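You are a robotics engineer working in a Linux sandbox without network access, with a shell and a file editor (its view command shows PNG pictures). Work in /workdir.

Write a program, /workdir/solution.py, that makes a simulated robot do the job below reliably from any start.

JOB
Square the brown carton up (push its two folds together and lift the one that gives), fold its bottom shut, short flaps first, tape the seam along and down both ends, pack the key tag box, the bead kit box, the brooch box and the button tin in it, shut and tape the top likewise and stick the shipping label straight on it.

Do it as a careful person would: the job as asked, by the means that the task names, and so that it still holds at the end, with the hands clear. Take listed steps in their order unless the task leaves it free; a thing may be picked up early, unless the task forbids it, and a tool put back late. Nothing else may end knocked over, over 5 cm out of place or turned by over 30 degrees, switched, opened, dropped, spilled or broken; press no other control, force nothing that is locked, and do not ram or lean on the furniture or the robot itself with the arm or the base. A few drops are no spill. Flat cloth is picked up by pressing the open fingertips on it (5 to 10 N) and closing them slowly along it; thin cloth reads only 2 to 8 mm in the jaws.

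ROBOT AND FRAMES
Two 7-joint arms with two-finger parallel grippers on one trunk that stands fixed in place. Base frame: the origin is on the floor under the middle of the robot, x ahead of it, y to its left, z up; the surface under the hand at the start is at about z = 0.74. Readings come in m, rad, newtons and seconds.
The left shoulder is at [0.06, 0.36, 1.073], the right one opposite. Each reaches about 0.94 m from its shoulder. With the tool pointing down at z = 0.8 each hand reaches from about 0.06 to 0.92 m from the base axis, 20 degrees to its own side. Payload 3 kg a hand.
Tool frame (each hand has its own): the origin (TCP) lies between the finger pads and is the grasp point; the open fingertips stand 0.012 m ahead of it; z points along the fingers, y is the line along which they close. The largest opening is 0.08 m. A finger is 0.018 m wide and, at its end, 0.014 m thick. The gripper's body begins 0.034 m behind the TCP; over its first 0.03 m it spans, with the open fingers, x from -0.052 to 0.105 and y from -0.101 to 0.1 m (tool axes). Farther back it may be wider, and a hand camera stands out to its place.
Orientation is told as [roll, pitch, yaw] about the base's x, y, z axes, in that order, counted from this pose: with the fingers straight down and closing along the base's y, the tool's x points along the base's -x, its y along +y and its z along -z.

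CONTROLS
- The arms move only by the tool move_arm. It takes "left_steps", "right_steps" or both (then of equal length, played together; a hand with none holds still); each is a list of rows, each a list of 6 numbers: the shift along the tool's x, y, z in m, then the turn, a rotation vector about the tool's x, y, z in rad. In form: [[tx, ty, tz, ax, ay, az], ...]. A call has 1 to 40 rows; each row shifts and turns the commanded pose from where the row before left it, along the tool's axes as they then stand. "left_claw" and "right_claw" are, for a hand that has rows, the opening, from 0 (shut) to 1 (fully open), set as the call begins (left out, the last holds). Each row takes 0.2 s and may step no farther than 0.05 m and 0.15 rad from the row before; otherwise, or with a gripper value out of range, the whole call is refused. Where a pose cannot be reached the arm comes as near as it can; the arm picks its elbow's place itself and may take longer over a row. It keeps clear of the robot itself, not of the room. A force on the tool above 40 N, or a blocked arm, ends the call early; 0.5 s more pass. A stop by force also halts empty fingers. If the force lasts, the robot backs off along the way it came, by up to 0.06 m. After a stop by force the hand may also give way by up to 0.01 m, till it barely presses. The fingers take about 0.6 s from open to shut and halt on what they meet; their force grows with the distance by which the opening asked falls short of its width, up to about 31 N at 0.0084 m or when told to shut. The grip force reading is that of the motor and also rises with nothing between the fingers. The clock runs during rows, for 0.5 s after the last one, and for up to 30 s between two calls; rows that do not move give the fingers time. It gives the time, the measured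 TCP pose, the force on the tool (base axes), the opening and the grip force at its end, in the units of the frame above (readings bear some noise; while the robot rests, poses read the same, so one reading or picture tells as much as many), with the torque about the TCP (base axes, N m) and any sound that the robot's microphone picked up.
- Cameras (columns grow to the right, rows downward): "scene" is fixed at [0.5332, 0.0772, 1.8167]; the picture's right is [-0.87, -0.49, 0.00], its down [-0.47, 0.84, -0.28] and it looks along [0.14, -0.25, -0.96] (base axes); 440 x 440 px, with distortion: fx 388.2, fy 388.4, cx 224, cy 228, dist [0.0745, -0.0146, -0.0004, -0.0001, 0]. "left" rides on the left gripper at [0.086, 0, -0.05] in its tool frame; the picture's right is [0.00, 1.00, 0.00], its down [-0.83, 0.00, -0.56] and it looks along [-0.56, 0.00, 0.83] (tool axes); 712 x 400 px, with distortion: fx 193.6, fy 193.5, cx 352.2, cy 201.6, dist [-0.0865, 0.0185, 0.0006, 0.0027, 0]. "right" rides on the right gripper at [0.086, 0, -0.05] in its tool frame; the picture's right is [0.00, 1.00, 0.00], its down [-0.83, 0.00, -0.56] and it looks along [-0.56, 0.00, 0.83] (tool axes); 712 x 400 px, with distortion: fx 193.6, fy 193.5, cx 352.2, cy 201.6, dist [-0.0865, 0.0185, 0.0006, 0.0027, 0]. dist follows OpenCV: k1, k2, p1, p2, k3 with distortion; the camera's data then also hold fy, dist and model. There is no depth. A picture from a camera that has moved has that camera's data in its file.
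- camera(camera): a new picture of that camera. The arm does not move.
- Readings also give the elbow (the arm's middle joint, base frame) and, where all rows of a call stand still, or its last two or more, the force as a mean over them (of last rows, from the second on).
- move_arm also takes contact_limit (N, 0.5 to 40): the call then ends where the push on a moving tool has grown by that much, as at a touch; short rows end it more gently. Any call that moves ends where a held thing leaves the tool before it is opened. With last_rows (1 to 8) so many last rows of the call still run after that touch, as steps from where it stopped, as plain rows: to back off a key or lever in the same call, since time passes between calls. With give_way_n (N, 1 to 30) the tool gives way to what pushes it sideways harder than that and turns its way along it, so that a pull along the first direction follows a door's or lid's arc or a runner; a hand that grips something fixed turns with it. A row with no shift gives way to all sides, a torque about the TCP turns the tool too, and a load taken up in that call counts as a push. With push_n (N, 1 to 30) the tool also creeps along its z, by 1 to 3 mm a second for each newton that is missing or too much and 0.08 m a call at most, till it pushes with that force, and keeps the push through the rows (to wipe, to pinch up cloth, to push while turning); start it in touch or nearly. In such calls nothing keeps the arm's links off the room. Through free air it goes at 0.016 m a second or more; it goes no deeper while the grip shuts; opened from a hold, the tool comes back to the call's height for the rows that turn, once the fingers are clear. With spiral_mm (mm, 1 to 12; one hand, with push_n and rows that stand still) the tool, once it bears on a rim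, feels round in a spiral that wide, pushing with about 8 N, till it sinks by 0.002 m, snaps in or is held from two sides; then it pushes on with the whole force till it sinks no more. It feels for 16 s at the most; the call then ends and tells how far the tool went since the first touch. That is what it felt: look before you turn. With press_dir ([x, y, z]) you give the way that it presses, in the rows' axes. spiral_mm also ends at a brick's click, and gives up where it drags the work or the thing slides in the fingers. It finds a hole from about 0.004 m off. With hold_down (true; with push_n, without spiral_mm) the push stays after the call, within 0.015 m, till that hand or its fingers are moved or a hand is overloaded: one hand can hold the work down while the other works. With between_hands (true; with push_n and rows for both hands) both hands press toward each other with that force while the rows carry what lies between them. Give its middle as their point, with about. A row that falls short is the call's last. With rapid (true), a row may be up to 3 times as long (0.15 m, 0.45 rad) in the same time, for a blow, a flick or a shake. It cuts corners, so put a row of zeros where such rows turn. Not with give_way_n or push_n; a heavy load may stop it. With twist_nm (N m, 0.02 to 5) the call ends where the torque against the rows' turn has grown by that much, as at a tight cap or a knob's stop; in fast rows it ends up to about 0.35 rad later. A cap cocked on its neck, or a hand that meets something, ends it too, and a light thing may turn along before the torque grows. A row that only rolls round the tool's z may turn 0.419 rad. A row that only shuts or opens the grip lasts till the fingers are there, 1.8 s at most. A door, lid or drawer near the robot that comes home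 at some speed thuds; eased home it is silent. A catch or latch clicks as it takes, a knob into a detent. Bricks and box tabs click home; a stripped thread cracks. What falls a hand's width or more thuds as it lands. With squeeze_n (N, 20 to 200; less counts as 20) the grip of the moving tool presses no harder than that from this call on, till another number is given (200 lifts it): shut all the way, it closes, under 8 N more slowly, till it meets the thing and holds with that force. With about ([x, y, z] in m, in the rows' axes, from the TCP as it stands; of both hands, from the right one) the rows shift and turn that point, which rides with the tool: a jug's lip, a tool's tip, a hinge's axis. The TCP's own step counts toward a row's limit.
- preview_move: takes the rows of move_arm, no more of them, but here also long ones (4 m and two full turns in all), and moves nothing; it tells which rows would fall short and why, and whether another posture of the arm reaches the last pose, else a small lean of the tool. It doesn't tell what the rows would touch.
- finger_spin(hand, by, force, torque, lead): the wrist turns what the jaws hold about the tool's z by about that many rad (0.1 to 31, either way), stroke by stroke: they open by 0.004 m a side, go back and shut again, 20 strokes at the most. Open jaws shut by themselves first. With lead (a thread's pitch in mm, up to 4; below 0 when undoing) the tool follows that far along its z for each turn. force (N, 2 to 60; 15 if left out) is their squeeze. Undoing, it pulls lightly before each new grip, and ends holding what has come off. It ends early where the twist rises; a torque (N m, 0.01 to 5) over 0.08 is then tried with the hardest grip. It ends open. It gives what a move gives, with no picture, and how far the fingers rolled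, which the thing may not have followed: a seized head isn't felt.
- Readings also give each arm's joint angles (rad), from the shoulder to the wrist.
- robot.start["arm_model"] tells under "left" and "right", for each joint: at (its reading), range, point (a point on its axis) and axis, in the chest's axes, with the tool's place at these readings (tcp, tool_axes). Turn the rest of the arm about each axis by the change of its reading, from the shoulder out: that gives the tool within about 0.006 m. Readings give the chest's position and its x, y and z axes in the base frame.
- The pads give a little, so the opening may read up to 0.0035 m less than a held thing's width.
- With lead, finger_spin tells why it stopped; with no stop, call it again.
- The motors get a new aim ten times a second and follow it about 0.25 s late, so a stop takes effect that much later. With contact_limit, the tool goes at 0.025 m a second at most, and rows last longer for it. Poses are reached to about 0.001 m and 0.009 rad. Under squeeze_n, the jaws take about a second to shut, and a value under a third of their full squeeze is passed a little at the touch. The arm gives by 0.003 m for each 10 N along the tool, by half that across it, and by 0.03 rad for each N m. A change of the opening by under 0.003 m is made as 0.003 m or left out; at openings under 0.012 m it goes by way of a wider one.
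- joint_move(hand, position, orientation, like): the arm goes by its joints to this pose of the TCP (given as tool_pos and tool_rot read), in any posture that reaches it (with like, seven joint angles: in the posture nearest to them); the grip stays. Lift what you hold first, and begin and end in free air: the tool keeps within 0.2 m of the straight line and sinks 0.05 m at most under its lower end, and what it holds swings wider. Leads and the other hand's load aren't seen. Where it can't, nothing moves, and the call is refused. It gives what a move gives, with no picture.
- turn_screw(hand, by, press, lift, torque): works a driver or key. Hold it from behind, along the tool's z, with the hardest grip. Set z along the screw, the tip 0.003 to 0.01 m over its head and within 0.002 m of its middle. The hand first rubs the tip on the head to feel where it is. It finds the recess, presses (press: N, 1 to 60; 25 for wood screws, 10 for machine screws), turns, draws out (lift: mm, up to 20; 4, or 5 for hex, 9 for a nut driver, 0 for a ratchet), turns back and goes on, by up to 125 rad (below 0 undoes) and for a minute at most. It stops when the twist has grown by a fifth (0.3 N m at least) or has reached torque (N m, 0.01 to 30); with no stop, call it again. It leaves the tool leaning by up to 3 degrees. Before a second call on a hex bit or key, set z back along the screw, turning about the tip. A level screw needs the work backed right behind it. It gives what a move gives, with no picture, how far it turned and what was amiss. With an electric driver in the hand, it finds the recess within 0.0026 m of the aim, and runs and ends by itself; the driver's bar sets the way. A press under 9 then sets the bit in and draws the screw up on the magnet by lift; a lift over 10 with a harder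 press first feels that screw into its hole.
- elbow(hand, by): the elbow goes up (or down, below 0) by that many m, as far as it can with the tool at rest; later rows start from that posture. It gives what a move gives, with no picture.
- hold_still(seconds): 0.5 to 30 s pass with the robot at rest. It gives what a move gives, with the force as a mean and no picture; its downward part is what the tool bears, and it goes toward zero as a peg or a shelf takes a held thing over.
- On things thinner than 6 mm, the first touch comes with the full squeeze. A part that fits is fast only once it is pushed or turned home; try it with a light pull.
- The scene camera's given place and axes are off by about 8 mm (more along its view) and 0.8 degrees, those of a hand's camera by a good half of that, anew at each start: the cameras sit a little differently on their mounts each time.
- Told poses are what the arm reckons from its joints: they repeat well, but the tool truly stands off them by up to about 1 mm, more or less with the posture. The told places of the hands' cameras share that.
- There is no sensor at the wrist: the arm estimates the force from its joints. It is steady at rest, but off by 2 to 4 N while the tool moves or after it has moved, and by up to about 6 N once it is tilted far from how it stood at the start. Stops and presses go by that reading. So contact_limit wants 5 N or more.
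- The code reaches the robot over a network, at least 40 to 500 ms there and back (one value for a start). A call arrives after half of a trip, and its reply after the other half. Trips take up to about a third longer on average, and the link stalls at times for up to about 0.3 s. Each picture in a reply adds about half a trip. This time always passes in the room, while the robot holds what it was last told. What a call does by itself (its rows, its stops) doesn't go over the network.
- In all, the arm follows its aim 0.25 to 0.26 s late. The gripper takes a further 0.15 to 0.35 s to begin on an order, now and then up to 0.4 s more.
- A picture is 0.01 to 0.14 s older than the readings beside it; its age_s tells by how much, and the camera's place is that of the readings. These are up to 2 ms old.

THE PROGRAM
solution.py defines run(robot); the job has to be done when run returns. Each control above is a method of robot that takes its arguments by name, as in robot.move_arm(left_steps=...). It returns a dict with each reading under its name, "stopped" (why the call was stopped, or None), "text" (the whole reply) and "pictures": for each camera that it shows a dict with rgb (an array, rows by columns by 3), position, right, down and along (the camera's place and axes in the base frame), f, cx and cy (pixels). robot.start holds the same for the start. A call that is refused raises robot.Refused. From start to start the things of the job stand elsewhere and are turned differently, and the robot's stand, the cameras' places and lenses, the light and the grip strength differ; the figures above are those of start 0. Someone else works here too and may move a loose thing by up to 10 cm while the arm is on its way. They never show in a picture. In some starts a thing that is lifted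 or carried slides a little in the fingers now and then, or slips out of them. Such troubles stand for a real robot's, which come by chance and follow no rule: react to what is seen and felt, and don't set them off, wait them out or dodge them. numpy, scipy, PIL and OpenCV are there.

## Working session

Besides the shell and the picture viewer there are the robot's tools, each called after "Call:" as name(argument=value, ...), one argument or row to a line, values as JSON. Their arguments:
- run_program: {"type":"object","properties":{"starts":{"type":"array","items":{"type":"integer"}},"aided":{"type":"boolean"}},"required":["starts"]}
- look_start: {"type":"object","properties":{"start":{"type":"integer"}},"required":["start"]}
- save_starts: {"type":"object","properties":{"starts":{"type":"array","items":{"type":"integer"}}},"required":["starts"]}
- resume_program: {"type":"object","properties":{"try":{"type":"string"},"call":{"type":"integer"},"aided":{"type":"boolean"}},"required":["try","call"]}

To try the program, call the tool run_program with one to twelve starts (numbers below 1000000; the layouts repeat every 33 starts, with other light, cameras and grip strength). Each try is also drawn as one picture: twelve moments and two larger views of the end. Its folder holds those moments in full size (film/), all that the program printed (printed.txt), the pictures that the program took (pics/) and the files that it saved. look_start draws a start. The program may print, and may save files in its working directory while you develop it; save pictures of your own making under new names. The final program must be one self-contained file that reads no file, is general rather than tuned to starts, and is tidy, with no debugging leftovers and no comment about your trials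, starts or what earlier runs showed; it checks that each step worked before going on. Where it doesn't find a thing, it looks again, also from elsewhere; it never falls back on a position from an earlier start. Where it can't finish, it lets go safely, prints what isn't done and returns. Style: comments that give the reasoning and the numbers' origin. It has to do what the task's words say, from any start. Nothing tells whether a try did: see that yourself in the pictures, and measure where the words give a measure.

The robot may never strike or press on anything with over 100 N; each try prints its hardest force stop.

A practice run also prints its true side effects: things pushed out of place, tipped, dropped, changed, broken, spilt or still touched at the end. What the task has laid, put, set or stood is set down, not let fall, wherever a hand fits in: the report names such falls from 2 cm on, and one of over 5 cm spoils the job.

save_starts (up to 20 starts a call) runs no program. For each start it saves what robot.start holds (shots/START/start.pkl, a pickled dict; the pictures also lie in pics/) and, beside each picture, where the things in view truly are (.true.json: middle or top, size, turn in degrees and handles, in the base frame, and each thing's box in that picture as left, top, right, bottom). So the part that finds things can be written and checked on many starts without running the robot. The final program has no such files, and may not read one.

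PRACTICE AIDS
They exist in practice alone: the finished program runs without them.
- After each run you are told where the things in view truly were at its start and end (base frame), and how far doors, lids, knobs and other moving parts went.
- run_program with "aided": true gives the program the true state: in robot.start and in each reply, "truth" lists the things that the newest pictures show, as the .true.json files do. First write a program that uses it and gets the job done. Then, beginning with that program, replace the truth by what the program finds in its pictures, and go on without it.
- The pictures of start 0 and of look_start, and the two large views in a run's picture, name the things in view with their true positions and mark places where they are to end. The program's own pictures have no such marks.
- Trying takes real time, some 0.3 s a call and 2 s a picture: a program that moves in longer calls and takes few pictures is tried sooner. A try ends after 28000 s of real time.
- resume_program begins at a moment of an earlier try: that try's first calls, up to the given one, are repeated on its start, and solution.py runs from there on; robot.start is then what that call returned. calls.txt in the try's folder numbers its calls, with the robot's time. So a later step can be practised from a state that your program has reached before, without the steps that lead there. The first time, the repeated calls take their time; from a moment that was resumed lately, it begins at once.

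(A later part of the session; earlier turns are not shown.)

```bash
cd /workdir; cat tmp/k121.py; grep -n "def find_good" -A75 src/d_eyes.py
```

```text
import os; os.environ['OMP_NUM_THREADS']=os.environ['OPENBLAS_NUM_THREADS']='1'
exec(open('/workdir/tmp/rp.py').read())
from PIL import ImageDraw
run='151_start121'; job=surveyed(run); N=names(run); name='key tag box'; half=GOODS[name][1]
print(N[8:]); print(np.round(job.goods[name][:3,3],3),heading(job.goods[name][:3,0]))
SUP=[0]; _bf=best_fit
def best_fit(*a):
    r=_bf(*a); SUP[0]=r; return r
ims=[]; true=level(0.592,-0.057,0.754,-94)
for n in N[10:22]:
    v=job.view(n); F=find_good([v],job.table,name,half); print(n,np.round(v.told[:3,3],2),F is not None,np.round(SUP[0][0],3),'%.2f'%SUP[0][1])
    im=Image.fromarray(pic(run,n)['rgb']); ImageDraw.Draw(im).text((4,4),n,fill=(255,255,0)); ims.append(np.array(im))
sheet(ims[:6],3,'/workdir/tmp/o.png')
308:def find_good(views, table, name, half):
309-    """One of the goods as it lies on the table with those half sizes."""
310-    places = peaks(patches(views, GOODS[name][0], TABLE + 1.6 * half[2], 2 * half[0]), table)
311-    return located(views, good_evidence(views, name), partial(good_shape, name, half), TABLE + half[2],
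312-                   [(*place, yaw) for place in places
313-                    for yaw in range(-90, 90, 180 if name == 'button tin' else 20)], 0.6)
314-
315-
316-def find_fallen_good(views, table, name):
317-    """One of the goods however it lies or leans."""
318-    def frame(numbers):
319-        return pose(numbers[:3], Rotation.from_rotvec(numbers[3:], degrees=True).as_matrix())
320-    colour, half = GOODS[name]
321-    heights = TABLE + sweep(0.02, 0.1, 0.01)
322-    # A patch of that colour counts for less if there is more round it, as on a wall.
323-    score = np.array([patches(views, colour, z, half[1]) - patches(views, colour, z, 0.15) for z in heights])
324-    inner = ndimage.binary_erosion(table, iterations=10)
325-    # Things beyond the table can show in the upper layers, so the lowest one has its own say.
326-    middles = [(*place, heights[score[(slice(None), *cell_of(place))].argmax()])
327-               for place in peaks(score.max(0), inner)] + [(*place, heights[0]) for place in peaks(score[0], inner)[:2]]
328-    # A box looks the same after a half turn, so turns of up to a quarter either way are enough.
329-    guesses = [(*middle, *spin) for middle in middles for spin in product(sweep(-72, 72, 36), repeat=3)]
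330-    if not guesses:
331-        return None
332-    numbers, support = best_fit(views, good_evidence(views, name),
333-                                lambda numbers: good_shape(name, half, frame(numbers)),
334-                                guesses, (0.02, 0.02, 0.02, 15, 15, 15))
335-    return frame(numbers) if support >= 0.55 else None
336-
337-
338-def find_gun(views, table):
339-    rolls = peaks(patches(views, 'orange', TABLE + 0.04, 0.11) * patches(views, 'red', TABLE + 0.055, 0.07), table)
340-    guesses = [(*(roll - (turn(UP, yaw) @ ROLL)[:2]), yaw) for roll in rolls[:1] for yaw in range(-180, 180, 15)]
341-    return located(views, [1.3 * view.toward('red', 'orange') for view in views], lambda gun: gun_shape(gun)[:2],
342-                   TABLE + GUN_MIDDLE, guesses, 0.42)
343-
344-
345-def find_fallen_gun(views, table):
346-    """The gun however it lies or stands. Its handle is one of the straight bars on which the views agree to be red."""
347-    def frame(numbers):
348-        return placed(numbers[:3], Rotation.from_euler('ZYX', numbers[3:], degrees=True).as_matrix(), HANDLE)
349-    heights = TABLE + sweep(0.02, 0.25, 0.01)
350-    red = np.dstack([share_of(views, ['red', 'pink'], height) * table for height in heights])
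351-    cells = np.argwhere(red > max(red.max() - 0.4, 0.3))
352-    if not len(cells):
353-        return None
354-    middles = np.c_[GRID[tuple(cells[:, :2].T)], heights[cells[:, 2]]][::len(cells) // 1500 + 1]
355-    reds = [ndimage.gaussian_filter(1. * view.shows('red') + view.shows('pink'), 2) for view in views]
356-
357-    def redness(yaw, pitch):
358-        bars = middles[:, None] + np.outer(sweep(-0.06, 0.06, 0.012), frame((0, 0, 0, yaw, pitch, 0))[:3, 0])
359-        return np.nansum([view.read(image, view.pixels(bars)) for view, image in zip(views, reds)], (0, 2))
360-    ways = list(product(range(0, 180, 10), range(-60, 61, 15)))
361-    scores, guesses, upside_down = np.array([redness(*way) for way in ways]), [], []
362-    for _ in range(3):
363-        way, best = np.unravel_index(scores.argmax(), scores.shape)
364-        (yaw, pitch), middle = ways[way], middles[best]
365-        guesses += [(*middle, *ahead, roll) for ahead in ((yaw, pitch), (yaw + 180, -pitch))
366-                    for roll in range(0, 360, 30)]
367-        upside_down += [(*middle[:2], TABLE + 0.017, yaw, -4, 177) for yaw in range(0, 360, 20)]    # as it rests then
368-        scores[:, np.linalg.norm(middles - middle, axis=1) < 0.07] = 0
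369-    # Handle and roll are found by their colours, unless the plate lies on top and hides half of them.
370-    # Only the whole outline tells surely which way up they are.
371-    coloured, doubt = [1.3 * view.toward('red', 'orange') for view in views], (0.02, 0.02, 0.02, 10, 10, 15)
372-    rough = [fit(views, coloured, lambda numbers: gun_shape(frame(numbers))[:2], guess, doubt, (16, 8, 4))[0]
373-             for guess in guesses]
374-    numbers, support = best_fit(views, [np.linalg.norm(view.tint, axis=2) / 0.24 for view in views],
375-                                lambda numbers: gun_shape(frame(numbers)), rough + upside_down, doubt)
376-    sunk = TABLE - gun_points(frame(numbers))[:, 2].min()
377-    return raised(frame(numbers), max(sunk, 0)) if support >= 0.4 and sunk < 0.015 else None
378-
379-
380-def find_label(views, table):
381-    """The label on its feeder, with x running away from the robot: the feeder holds the near end out."""
382-    blank, dark = patches(views, 'white', LABEL_HEIGHT, 0.05), patches(views, 'black', LABEL_HEIGHT, 0.11)
383-    places = peaks(blank ** 3 * dark ** 1.5, table)
```

```bash
cd /workdir; sed -n 1,345p src/e_job.py
```

```text
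# ---------------------------------------------------------------- the job

# The hand's body just fits between the short flaps, so the goods go in a row across the middle, two high.
# For each: the grasp's offset and lean, which let the camera clear the near rim, then its y, what it lies on,
# and how high over that or over the table it is brought there.
PACKING = (('bead kit box', 0.029, 8, 0.03, None, 0.015), ('brooch box', 0, 12, -0.046, None, 0.019),
           ('key tag box', 0.029, 8, 0.031, 'bead kit box', 0.008), ('button tin', 0, 12, -0.045, 'brooch box', 0.008))


class Job:
    """The steps of the job. Each goes on from the state that it finds, so that it can be tried again."""

    def __init__(self, robot):
        self.robot, self.arms = robot, Arms(robot)
        self.mounts = {hand: np.zeros(6) for hand in HANDS}
        self.views = {hand: View(hand, robot.start['pictures'][hand], self.mounts) for hand in HANDS}      # the newest
        self.site = vec(0.62, -0.11)        # where both arms have most freedom for all that is done to the carton
        self.box, self.bottom = None, 0     # its frame, and how far the lower flaps are folded in
        self.flaps, self.former = np.zeros(4), []       # the upper flaps' angles, and those that they may still have
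        self.inside = {}                    # how much the open box showed of each of the goods' colours
        self.gun_state = 'at home'          # or 'in use', or 'astray'
        self.missed = []                    # grips on the fallen gun that have not worked
        self.half = {name: half for name, (_, half) in GOODS.items()}       # the goods' half sizes as they lie
        self.handled = None                 # the one of the goods that was gone for and isn't put down yet

    def steps(self):
        return (('looking at the table', self.survey), ('making room', self.make_room),
                ('squaring the carton up', self.square_up), ('standing it bottom up', self.stand_up),
                ('folding the bottom', self.fold), ('taping the bottom', self.tape),
                ('turning it over', self.turn_over), ('packing', self.pack), ('folding the top', self.fold),
                ('taping the top', self.tape), ('labelling', self.stick_label))

    def attempt(self, name, step):
        """Tries a step till it works, and gives whether it did. It bears with a dozen slips, or four other troubles."""
        troubles = 0
        while troubles < 12:
            try:
                if troubles and self.box is not None:
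                    self.measure_box()
                step()
                return True
            except Trouble as trouble:
                print('Trouble in %s: %s' % (name, trouble))
                troubles += 1 if isinstance(trouble, Slipped) else 3
                self.let_go()
        return False

    def let_go(self):
        """Puts down what the hands hold, and draws them back from what they touch."""
        arms = self.arms
        with suppress(Trouble):
            if arms.holds('right') and self.gun_state == 'in use':
                arms.move({'right': raised(arms.measured('right'), 0.08)}, step=0.01)
                self.put_gun()
        for hand in HANDS:
            with suppress(Trouble):
                if arms.holds(hand):
                    self.set_down([raised(arms.aim[hand], TABLE + 0.015 - arms.aim[hand][2, 3])], hand)
            if arms.aim[hand][2, 3] < SAFE_HEIGHT - 0.01:
                with suppress(Trouble):
                    arms.grip({hand: arms.width(hand) + 0.014})
                with suppress(Trouble):
                    back = backed(arms.aim[hand], 0.03)
                    arms.move({hand: [back, raised(back, 0.06)]}, step=0.01)

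    # ------------------------------------------------------------ looking and feeling

    def picture(self, hand):
        picture = self.robot.camera(camera=hand)['pictures'][hand]
        self.views[hand] = View(hand, picture, self.mounts, self.views[hand].table)
        return self.views[hand]

    def look(self, poses):
        with suppress(Hindered):        # a picture from wherever the hand has got to is of use as well
            self.arms.prepare_all({hand: [T] * 2 for hand, T in poses.items()}, self.site)
            self.arms.move(poses, opening={hand: 0.08 for hand in poses})
        return [self.picture(hand) for hand in poses]

    def retire(self, hand):
        """Takes a hand out of the other one's way, to where its camera still has the site in view."""
        watching = shifted(view_pose(vec(*self.site, ON_FLAPS), 55 * OUTWARD[hand]), (-0.08, -0.28 * OUTWARD[hand], 0))
        if distance(self.arms.aim[hand], watching) > 0.01:
            self.arms.prepare(hand, [watching] * 2)
            self.arms.grip({hand: 0.08})

    def seek(self, name, find, hands, near, round_by=0.):
        """Looks for a thing where it was last seen, and then from farther off and from other sides."""
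        for azimuths, away in (((-55, 55 + round_by), 0.42), ((-40, 40), 0.56), ((-95, 95), 0.5)):
            found = find(self.look({hand: view_pose(near[:3, 3], azimuths[HANDS.index(hand)], away) for hand in hands}))
            if found is not None:
                return found
        raise Trouble('the %s is not to be seen' % name)

    def locate(self, name, find, hand, places, away):
        """Looks round one place after the other for a thing that has fallen. What is seen far off the pictures'
        middle is looked at again."""
        for _ in range(6):
            place, *places = places
            found = find([self.look({hand: view_pose(vec(*place, TABLE + 0.04), azimuth * OUTWARD[hand], away)})[0]
                          for azimuth in (-20, 35, 90)], self.table)
            if found is not None and np.linalg.norm(found[:2, 3] - place) < 0.13:
                return found
            places = places + [place] if found is None else [found[:2, 3]] + places
        raise Trouble('the %s is not to be seen' % name)

    def approach(self, name, find, place, plan, avoid=()):
        """Brings the hands to the first poses of the paths plan(place), which are over the thing, and looks at
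        it again from there. If it has been moved, begins anew. Gives the thing's place."""
        for _ in range(4):
            paths = plan(place)
            self.arms.prepare_all(paths, self.site, avoid)
            self.arms.move({hand: path[0] for hand, path in paths.items()}, opening={hand: 0.08 for hand in paths})
            seen = find([self.picture(hand) for hand in paths])
            if seen is not None and distance(seen, place) < 0.012 and angle_between(seen, place) < 8:
                return seen
            place = self.seek(name, find, list(paths), place) if seen is None else seen
        raise Trouble('the %s does not stay in place' % name)

    def feel(self, hand, direction, force, give, reach):
        """Goes on in that direction till the hand pushes with `force`, and gives how far that was. `give` is how
        far the hand yields to a newton."""
        self.arms.move({hand: self.arms.aim[hand]}, dwell=1)
        free, gone = self.arms.force(hand), 0.
        for _ in range(20):
            missing = force - (free - self.arms.force(hand)) @ direction
            if abs(missing) < 1.5:
                return gone
            step = min(missing * give, 0.004)
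            gone += step
            if gone > reach:
                break
            self.arms.move({hand: shifted(self.arms.aim[hand], step * direction)}, dwell=2)
        raise Trouble('the %s hand does not feel what it should press on' % hand)

    def rake(self, hand, path, avoid=()):
        """Presses on a thing with 10 N and takes it along: the fingertips grip it better than the table."""
        self.arms.prepare(hand, path, avoid)
        self.arms.move({hand: path[:3]}, opening={hand: 0}, step=0.015)
        last = raised(path[-1], 0.005 - self.feel(hand, -UP, 10, 0.0004, 0.025))
        self.arms.move({hand: [last, raised(last, 0.05)]}, step=0.008)

    def expect(self, flaps, angle):
        """Notes the angle at which those upper flaps are to rest. Till they are seen, they may also stand as before."""
        self.former.append(self.flaps)
        self.flaps = np.where([flap in flaps for flap in FLAPS], angle, self.flaps)

    def see_box(self, views):
        def on_its_side(floor, skew):
            return rolled(raised(floor, CARD / 2 + (SIDE - CARD / 2) * cosd(skew)), 90)
        if self.box[2, 2] < 0.5:
            found = find_carton(views, on_its_side, level(*self.box[:2, 3], TABLE, heading(self.box[:3, 0])),
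                                [np.zeros(4)], [self.bottom] * 4)
            if found is None:
                return None
            if abs(found[1]) > 20:
                raise Trouble('the carton does not stay square')
            self.box = on_its_side(found[0], 0)
        else:
            found = find_carton(views, lambda box, skew: box, self.box, [self.flaps] + self.former, [self.bottom] * 4)
            if found is None:
                return None
            # A flap that hasn't been bent yet stands more truly upright than it can be measured, a short one above all.
            self.box, self.flaps, self.former = found[0], found[2] * (np.abs(found[2]) > (25, 25, 9, 9)), []
        return self.box

    def measure_box(self, hands=HANDS):
        """The box is light and yields a little to every touch. A hand that is not named looks on from where it is.
        The right hand goes round with the box, to keep its end in view."""
        def find(views):
            return self.see_box(views + [self.picture(hand) for hand in HANDS if hand not in hands])
        round_by = np.clip(heading(self.box[:3, 0]) - WORK_YAW, 0, 35)
        return self.seek('carton', find, hands, raised(self.box, 0.02), round_by)

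    def see_flat(self, views):
        return find_flat(views, self.table, self.flat)

    def survey(self):
        """Finds the things. The flat carton, seen from three sides by each hand, also shows how the cameras sit."""
        views = list(self.views.values())
        for x, away in ((0.65, 0.46), (0.58, 0.56)):
            for y, azimuth in ((0.3, 0), (0.05, 50), (0, 100)):
                views += self.look({hand: view_pose(vec(x, -0.15 - y * OUTWARD[hand], TABLE),
                                                    azimuth * OUTWARD[hand], away)
                                    for hand in HANDS})
            for hand in HANDS:
                self.mounts[hand] = np.r_[camera_shift([view for view in views if view.hand == hand]), 0, 0, 0]
            self.table = find_table(views)
            self.flat = find_flat(views, self.table)
            self.goods = {name: find_good(views, self.table, name, self.half[name]) for name in GOODS}
            self.gun, self.label = find_gun(views, self.table), find_label(views, self.table)
            things = {'flat carton': self.flat, 'tape gun': self.gun, 'label': self.label, **self.goods}
            missing = [name for name, place in things.items() if place is None]
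            if not missing:
                break
        else:
            raise Trouble('not to be seen: ' + ', '.join(missing))
        columns = self.table[:, (GRID[0, :, 1] > -0.35) & (GRID[0, :, 1] < 0)]
        self.front = GRID[0, 0, 0] + CELL * np.median(columns.argmax(0))
        self.leaflet = find_leaflet(views, self.table, self.label)
        self.arms.fixtures = self.fixtures()

    # ------------------------------------------------------------ making room

    def fixtures(self):
        """What has to stay where it is, as boxes: the feeder, the gun and the leaflet."""
        return [(self.label @ pose((0.014, 0, -0.04)), (0.071, 0.06, 0.04)),
                (self.gun @ pose((0.066, 0, 0)), (0.087, 0.0625, GUN_MIDDLE)),
                (self.gun @ pose(HANDLE), (0.0665, 0.012, 0.015))] + self.leaflet

    def bulk(self):
        """The standing box with its flaps, as a box."""
        return self.box, (END, SIDE, TOP + FLAP)

    def others(self, *names):
        """All that is on the table, as boxes, but for the named goods. The box's near flap may stand out."""
        carton = (self.flat, (0.187, 0.126, 0.008)) if self.box is None else (self.box, (END, SIDE + FLAP, TOP + FLAP))
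        return self.fixtures() + [carton] + [(T, self.half[name]) for name, T in self.goods.items()
                                             if name not in names]

    def make_room(self):
        work, taping = work_points(), gun_points(tape_way(level(0, 0, ON_BOTTOM, TAPE_YAW))[0]) - 0.1 * UP

        def drawback(site):
            # The carton must stand on the table, and the left hand reaches 0.77 m with the fingers down.
            lack = (self.front + 0.095 - site[0], np.linalg.norm(site - SHOULDER['left'][:2]) - 0.77,
                    0.012 - clearance(work + (*site, 0), self.fixtures()),
                    0.012 - clearance(taping + (*site, 0), self.leaflet))
            return 10 * np.maximum(lack, 0).sum() + np.linalg.norm(site - self.site)
        self.site = min((vec(x, y) for x in sweep(0.5, 0.7, 0.01) for y in sweep(-0.22, 0.02, 0.01)), key=drawback)
        self.settle()
        moved = []
        for _ in range(10):
            way = self.flat_way(self.flat)
            self.needed = np.vstack([np.vstack([work, taping]) + (*self.site, 0)]
                                    + [flat_points(T) for T in densify(way, 0.03, 10)])
            in_the_way = [name for name, place in self.goods.items()
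                          if name not in moved and clearance(self.needed, [(place, self.half[name])]) < 0.02]
            if in_the_way:
                in_the_way.sort(key=lambda name: -self.grasps(name)[0][0])
                self.retire('right')
                self.put_aside(*in_the_way)
                moved.append(in_the_way[0])
            elif distance(self.flat, way[-1]) > 0.015 or angle_between(self.flat, way[-1]) > 6:
                self.drag()
            else:
                return
        raise Trouble('the flat carton does not come to its place')

    def flat_way(self, flat):
        """The shortest way to the site that keeps off the fixtures; it is turned at one place on the way."""
        def drawback(way):
            lack = [0.015 - clearance(flat_points(T), self.fixtures()) for T in densify(way, 0.04, 15)]
            return 10 * np.maximum(lack, 0).sum() + sum(map(distance, way, way[1:]))
        places = [flat[:2, 3], self.site] + [(x, y) for x in self.front + sweep(0.09, 0.27, 0.03)
                                             for y in sweep(-0.28, 0, 0.035)]
        return min(([flat, level(*place, TABLE, heading(flat[:3, 0])), level(*place, TABLE, WORK_YAW),
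                     level(*self.site, TABLE, WORK_YAW)] for place in places), key=drawback)

    def drag(self):
        """Both hands press on the flat carton with 10 N and take it along: they grip it better than the table."""
        def plan(flat):
            way = self.flat_way(flat)
            yaw = heading(flat[:3, 0])
            by = wrap(WORK_YAW - yaw)
            first = np.clip(np.mean(DRAG_RANGE) - by / 2, *DRAG_RANGE)
            last = np.clip(first + by, *DRAG_RANGE)
            # Where the left hand would have to stretch, both go toward it, as far as they stay on the carton.
            stretch = (SHOULDER['left'] - at(level(*flat[:3, 3], first), (-DRAG_REACH, 0, 0))) * (1, 1, 0)
            room = np.maximum(vec(0.165, 0.105, 0) - DRAG_REACH * np.abs(turn(UP, first - yaw)[:, 0]), 0)
            aside = np.clip(max(0, np.linalg.norm(stretch) - 0.7) * unit(stretch) @ flat[:3, :3], -room, room)
            frames = [level(*(T[:3, 3] + turn(UP, yaw + now - first) @ aside), now)
                      for T, now in zip(way, (first, first, last, last))]
            frames = densify(frames if abs(last - first - by) < 1 else frames[:3], 0.05, 6)
            return {hand: [drag_pose(hand, frames[0], 0.1), drag_pose(hand, frames[0], 0.012)]
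                    + [drag_pose(hand, T, -0.004) for T in frames] + [drag_pose(hand, frames[-1], 0.05)]
                    for hand in HANDS}
        paths = plan(self.approach('flat carton', self.see_flat, self.flat, plan))
        self.arms.move({hand: path[1] for hand, path in paths.items()}, opening={hand: 0 for hand in HANDS}, step=0.02)
        self.arms.move({hand: path[2] for hand, path in paths.items()}, step=0.005)
        self.flat = level(*self.site, TABLE, WORK_YAW)
        self.arms.move({hand: path[3:] for hand, path in paths.items()}, step=0.015, spin=5)
        self.flat = self.seek('flat carton', self.see_flat, HANDS, self.flat)

    def grasps(self, name, choices=None, shift=0):
        """Grasps on one of the goods, or on it after a shift. They come best first, each with its merit: room round
        the hand, and plainness."""
        half, rated = self.half[name], []
        spins = range(0, 360, 30 if name == 'button tin' else 180)
        offsets = (0, 0.02, -0.02) if half[0] > 0.04 else (0,)
        choices = choices or [(offset, depth, lean, tilt) for offset in offsets for depth in (0.018, 0.012)
                              for lean in (0, 20, -20) for tilt in (0, 12, -12, 22, -22)]
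        things, points = self.others(name), hand_points(2 * half[1] + 0.016)
        for spin in spins:
            for offset, depth, lean, tilt in choices:
                grasp = grasp_pose(half, spin, offset, depth, lean, tilt)
                tool = shifted(self.goods[name], shift) @ grasp
                room = min(clearance(at(tool, points), things), at(tool, points)[:, 2].min() - TABLE, 0.008)
                awkward = abs(lean) / 20 + abs(tilt) / 8 + abs(offset) / 0.02 + abs(depth - 0.018) / 0.01 + tool[0, 0]
                rated.append((room - 0.0007 * awkward, grasp))
        return sorted(rated, key=lambda entry: -entry[0])

    def best_grasp(self, name, choices, onward):
        """The merit of the best grasp that the arm can make, the grasp and its path; onward(grasp) is what follows."""
        for merit, grasp in self.grasps(name, choices)[:40]:
            tool = self.goods[name] @ grasp
            path = [raised(tool, 0.075), tool, raised(tool, 0.06)] + onward(grasp)
            if merit > -0.004 and self.arms.ease('left', path) > 0.1:
                return merit, grasp, path
        return -1, None, None

    def pick(self, name, choices, onward):
        """Takes one of the goods up with the left hand, and gives the grasp."""
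        chosen, self.handled = [], name

        def find(views):
            found = find_good(views, self.table, name, self.half[name])
            if found is None:
                return None
            # Of the turns in which the thing looks the same, keep the one that it was known by.
            spin = wrap(heading(found[:3, 0]) - heading(self.goods[name][:3, 0]), 180) * (name != 'button tin')
            return level(*found[:3, 3], heading(self.goods[name][:3, 0]) + spin)

        def plan(place):
            self.goods[name] = place
            _, grasp, path = self.best_grasp(name, choices, onward)
            if grasp is None:
                raise Trouble('the %s cannot be grasped where it lies' % name)
            chosen.append(grasp)
            return {'left': path}

        self.goods[name] = self.approach(name, find, self.goods[name], plan)
        tool = self.goods[name] @ chosen[-1]
        self.arms.move({'left': raised(tool, 0.03)}, opening={'left': 2 * self.half[name][1] + 0.016}, step=0.02)
        # If it has been moved since that look, a finger may land on it; 15 N are less than the lightest grip.
        self.arms.move({'left': tool}, step=0.005, contact_limit=15)
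        if distance(self.arms.aim['left'], tool) > 0.005:
            raise Slipped('the fingers do not get down beside the %s' % name)
        self.take_hold(name)
        self.arms.move({'left': raised(tool, 0.06)}, step=0.015)
        return chosen[-1]

    def take_hold(self, name):
        self.arms.grip({'left': 0}, squeeze_n=20)
```

```bash
cd /workdir; sed -n 645,820p src/e_job.py; grep -n "gun" -i src/c_poses.py src/a_geom.py | head -60
```

```text
        raise Trouble('the carton does not turn')

    # ------------------------------------------------------------ tape

    def tape(self):
        """The wrist can't take the gun round both corners, so each half is taped from its own end, overlapping."""
        if self.gun_state != 'at home':
            self.fetch_gun()
            self.measure_box()
        self.spin(TAPE_YAW - heading(self.box[:3, 0]))
        for tries in count():
            # Seen at a flat angle, tape mirrors the table and hardly shows, so each hand faces its end.
            self.look({hand: view_pose(at(self.box, (OUTWARD[hand] * END, 0, TOP)), azimuth, lean=30)
                       for hand, azimuth in zip(HANDS, (-55, 90))})
            bare = [hand for hand in HANDS if not taped(self.views, hand, self.box)]
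            if not bare:
                return
            if tries == 4:
                raise Trouble('the tape does not hold')
            self.spin(TAPE_YAW - heading(self.box[:3, 0]) - 180 * ('right' not in bare))
            self.arms.prepare('right', [raised(self.gun, 0.17) @ GUN_GRIP, self.gun @ GUN_GRIP])
            self.arms.prepare('left', [hold_pose(self.box, 0.08), hold_pose(self.box, 0)])
            self.arms.move({'left': hold_pose(self.box, 0.07)}, opening={'left': 0.08})
            self.arms.move({'left': hold_pose(self.box, 0.004)}, step=0.008)
            # It is held down with twice the roller's push; the flaps' spring already makes up part of that.
            self.feel('left', -UP, 18 - self.arms.force('left')[2], 0.0004, 0.02)
            self.take_gun()
            self.run_tape()
            self.put_gun()
            self.arms.move({'left': hold_pose(self.box, 0.07)}, step=0.015)
            self.retire('left')
            self.measure_box(['right'])

    def ways_to_tape(self, gun):
        """The gun is lifted, swung round over free table and tipped on its edge on the way to the box."""
        work = tape_way(self.box)
        ways = [[raised(gun, 0.27), level(0.7, -0.45, 1.08, heading(gun[:3, 0]) + by),
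                 raised(work[0], max(0, 1.05 - (work[0] @ GUN_GRIP)[2, 3]))] for by in (-70, -35, 0, 30, 60)]
        return [[T @ GUN_GRIP for T in way + work + way[::-1]] for way in ways]

    def take_gun(self):
        """Takes the gun up and brings it over the box's end, by the easiest of the ways."""
        chosen = []

        def plan(gun):
            tool = gun @ GUN_GRIP
            paths = [[raised(tool, 0.17), tool] + way + [tool] for way in self.ways_to_tape(gun)]
            chosen[:] = paths[self.arms.easiest('right', paths)]
            return {'right': chosen}
        gun = self.approach('tape gun', lambda views: find_gun(views, self.table), self.gun, plan)
        if distance(gun, self.gun) > 0.025:
            self.gun = gun      # someone has given it another place
        self.grip_gun(gun @ GUN_GRIP, 'in use')
        self.arms.move({'right': chosen[2:5]}, step=0.03, spin=6)
        self.arms.swivel('right', chosen[5:-3])

    def grip_gun(self, tool, state):
        self.arms.move({'right': backed(tool, 0.06)}, opening={'right': 0.08})
        self.arms.move({'right': tool}, step=0.012)
        self.gun_state = state
        self.arms.grip({'right': 0}, squeeze_n=200)
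        if not self.arms.holds('right'):
            raise Trouble('the tape gun is not in the hand')
        self.arms.move({'right': raised(tool, 0.03)}, step=0.01)

    def run_tape(self):
        way, along, arms = [gun @ GUN_GRIP for gun in tape_way(self.box)], self.box[:3, 0], self.arms
        # The tape's end holds from about 6 N on, and then the tape is heard coming off the roll on the way up.
        for force in (9, 11, 14):
            arms.move({'right': way[:2]}, step=0.02)
            self.feel('right', -along, force, 0.0007, 0.03)
            arms.sounds = ''
            arms.move({'right': raised(arms.aim['right'], 0.047)}, step=0.005)
            if 'rip' in arms.sounds:
                break
            arms.move({'right': shifted(arms.aim['right'], 0.03 * along)}, step=0.01)
        else:
            raise Trouble('the tape does not take')
        arms.move({'right': way[2:5]}, step=0.012, spin=5)
        self.feel('right', -UP, 8, 0.0004, 0.02)
        self.expect(FLAPS, 90)
        arms.move({'right': shifted(arms.aim['right'], -along * (END + 0.003))}, step=0.008)
        arms.move({'right': [raised(arms.aim['right'], 0.02), way[-1]]}, step=0.015)

    def put_gun(self):
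        """Goes back by a way that the arm can follow from its present posture, or else changes that."""
        arms, tool = self.arms, self.gun @ GUN_GRIP
        ways = [way[-3:] for way in self.ways_to_tape(self.gun)]
        if distance(arms.aim['right'], tool) < 0.3:
            ways = [[raised(tool, max(0.1, arms.aim['right'][2, 3] - tool[2, 3]))]]
        with suppress(Hindered):
            arms.move({'right': max(ways, key=lambda way: arms.ease_now('right', way + [tool]))}, step=0.03, spin=6)
            arms.swivel('right', [tool])
        if angle_between(arms.aim['right'], tool) > 1 or arms.ease_now('right', [tool]) < 0:
            arms.prepare('right', [raised(tool, 0.17), tool])
        arms.move({'right': [raised(tool, 0.1), raised(tool, 0.015)]}, step=0.02)
        self.set_down([raised(tool, -0.002)], 'right')
        self.gun_state = 'at home'
        arms.move({'right': raised(tool, 0.15)}, opening={'right': 0.05}, step=0.02)

    def fetch_gun(self):
        """Brings the gun back from wherever and however it has fallen, till it is seen lying in its place."""
        arms, near = self.arms, at(self.box, (0.3, 0, 0))[:2]
        # Here it swings round clear of everything, and about this heading the arm can tip it up on its edge.
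        spare = level(self.front + 0.2, min(-0.48, self.box[1, 3] - 0.36), TABLE + GUN_MIDDLE, -90)
        self.retire('left')
        for _ in range(8):
            gun = self.locate('tape gun', find_fallen_gun, 'right', [near, self.gun[:2, 3], self.site], 0.46)
            if distance(gun, self.gun) < 0.015 and angle_between(gun, self.gun) < 10:
                self.gun_state = 'at home'
                return
            path = self.way_home(gun, spare)
            if path is None:
                self.rake('right', self.way_out(gun, spare), [self.bulk()])
                near = self.arms.aim['right'][:2, 3]
                continue
            self.missed.append(inv(gun) @ path[1])
            arms.prepare('right', path, [self.bulk()])
            arms.move({'right': path[0]})
            self.grip_gun(path[1], 'astray')
            self.missed = []
            arms.move({'right': path[2:-2] + [raised(path[-2], 0.02)]}, step=0.025, spin=6)
            self.set_down([raised(path[-2], -0.015)], 'right')
            near = (path[-2] @ inv(path[1]) @ gun)[:2, 3]
            arms.move({'right': path[-1]}, opening={'right': 0.08}, step=0.01)
        raise Trouble('the tape gun does not come back to its place')

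    def obstacles(self):
        """What may be near a fallen gun, as boxes: the leaflet, the carton with its upper flaps down, and the table."""
        return self.leaflet + [(raised(self.box, -FLAP), (END, SIDE, TOP + FLAP)), (pose(), (2, 2, TABLE))]

    def way_out(self, gun, spare):
        """The hand's path that rakes the fallen gun toward the spare place, from the side that leaves most room."""
        top = vec(*at(gun, ROLL)[:2], gun_shape(gun)[1][:, 2].max())
        way = (spare - gun)[:3, 3] * (1, 1, 0) - (0.06, 0, 0)       # there the arm reaches every side of it
        way *= min(1, 0.1 / np.linalg.norm(way))

        def merit(path):
            room = clearance(np.vstack([at(T, hand_points(0)) for T in densify(path)]), self.obstacles())
            return min(15 * room, self.arms.ease('right', path, [self.bulk()]), 0.25)
        outward = heading(top - SHOULDER['right'])
        return max((raking_path(top, lean, (cosd(outward + by), sind(outward + by)), way)
                    for lean in (40, 20) for by in (0, 25, -25, 50, -50, 75, 100)), key=merit)

    def way_home(self, gun, spare):
        """The hand's path with the fallen gun, if there is one. It is carried low unless something is in the way."""
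        things = self.obstacles()

        def room(tools):
            return clearance(np.vstack([at(T, hand_points(0.08)) for T in tools]), things)

        def drawback(choice):
            # Best are a flat laying down, a grip near the roll's middle and an upright hand.
            grip, laid = choice
            return (laid[2, 3] - 0.1 * laid[2, 2] + 0.3 * np.linalg.norm(grip[:3, 3] - ROLL) + 0.03 * (gun @ grip)[2, 2]
                    + sum(np.allclose(grip, missed) for missed in self.missed))

        def descent(grip):
            return hand_boxes(densify([Arms.overhead('right', backed(gun @ grip, 0.08)), backed(gun @ grip, 0.08)]))
        grips = [grip for grip in gun_grips() if clearance(gun_points(gun), descent(grip)) > 0]
        choices = [(grip, laid) for grip, laid in product(grips, laying_poses(self.gun, spare))
                   if room([backed(T @ grip, back) for T in (gun, laid) for back in (0, 0.06)]) > 0.003]
        for grip, laid in sorted(choices, key=drawback):
            for height in (max(gun[2, 3], laid[2, 3]) + 0.04, 1.02):
                way = [pose((*place[:2, 3], height), T[:3, :3])
                       for place, T in ((gun, gun), (spare, gun), (spare, laid), (laid, laid))]
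                path = [backed(gun @ grip, 0.08)] + [T @ grip for T in [gun, *way, laid]] + [backed(laid @ grip, 0.06)]
                free = min(room(densify(path[2:-2])),
                           clearance(np.vstack([gun_points(T) for T in densify(way)]), things))
                if free > -0.005 and self.arms.ease('right', path, [self.bulk()]) > 0.1:
                    return path
        return None

    # ------------------------------------------------------------ packing

    def bend_near_flap(self, there, back, opening):
src/c_poses.py:138:    """The left hand with one finger on each long flap, leaning away from where the gun comes."""
src/c_poses.py:142:# The gun's frame lies in its middle: x from the handle to the roller, z up while it lies on the table.
src/c_poses.py:144:GUN_GRIP = pose((-0.04, -0.0165, 0), leaning(28, (1, 0)))
src/c_poses.py:145:ROLLER, ROLLER_RADIUS, GUN_MIDDLE = vec(0.141, -0.05, 0), 0.012, 0.029
src/c_poses.py:149:def gun_pose(box, x, z, lean):
src/c_poses.py:150:    """The gun with its roller's rim x beyond the box's end and z over its top, and its handle `lean` ahead."""
src/c_poses.py:155:def gun_grips():
src/c_poses.py:156:    """Grips on the handle from its four sides and on the roll's faces, as far as they keep the hand off the gun.
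src/c_poses.py:157:    The plate on the gun's underside reaches back to x = -0.042, and only fingers from above pass beside it."""
src/c_poses.py:164:            if clearance(gun_points(np.eye(4)), hand_boxes([grip])) > -0.005]
src/c_poses.py:168:    """The gun flat at home, or tipped up from there round the roll's rim and round the roller, for a hand that holds
src/c_poses.py:172:    tipped = [frame @ about(ROLLER, (0, 1, 0), pitch) @ about((0, -0.06 * np.sign(roll), -GUN_MIDDLE), (1, 0, 0), roll)
src/c_poses.py:175:    return [home, upside_down] + [raised(gun, TABLE - gun_points(gun)[:, 2].min()) for gun in tipped]
src/c_poses.py:179:    """The gun's way: down beside the end wall, up it, round the corner without touching it, along the seam
src/c_poses.py:181:    return [gun_pose(box, *stage) for stage in (
src/c_poses.py:279:def gun_points(gun):
src/c_poses.py:280:    return np.vstack(gun_shape(gun) + [block(gun, HANDLE, (half, 0.011, 0.014)) for half in (0.013, 0.04)])
```

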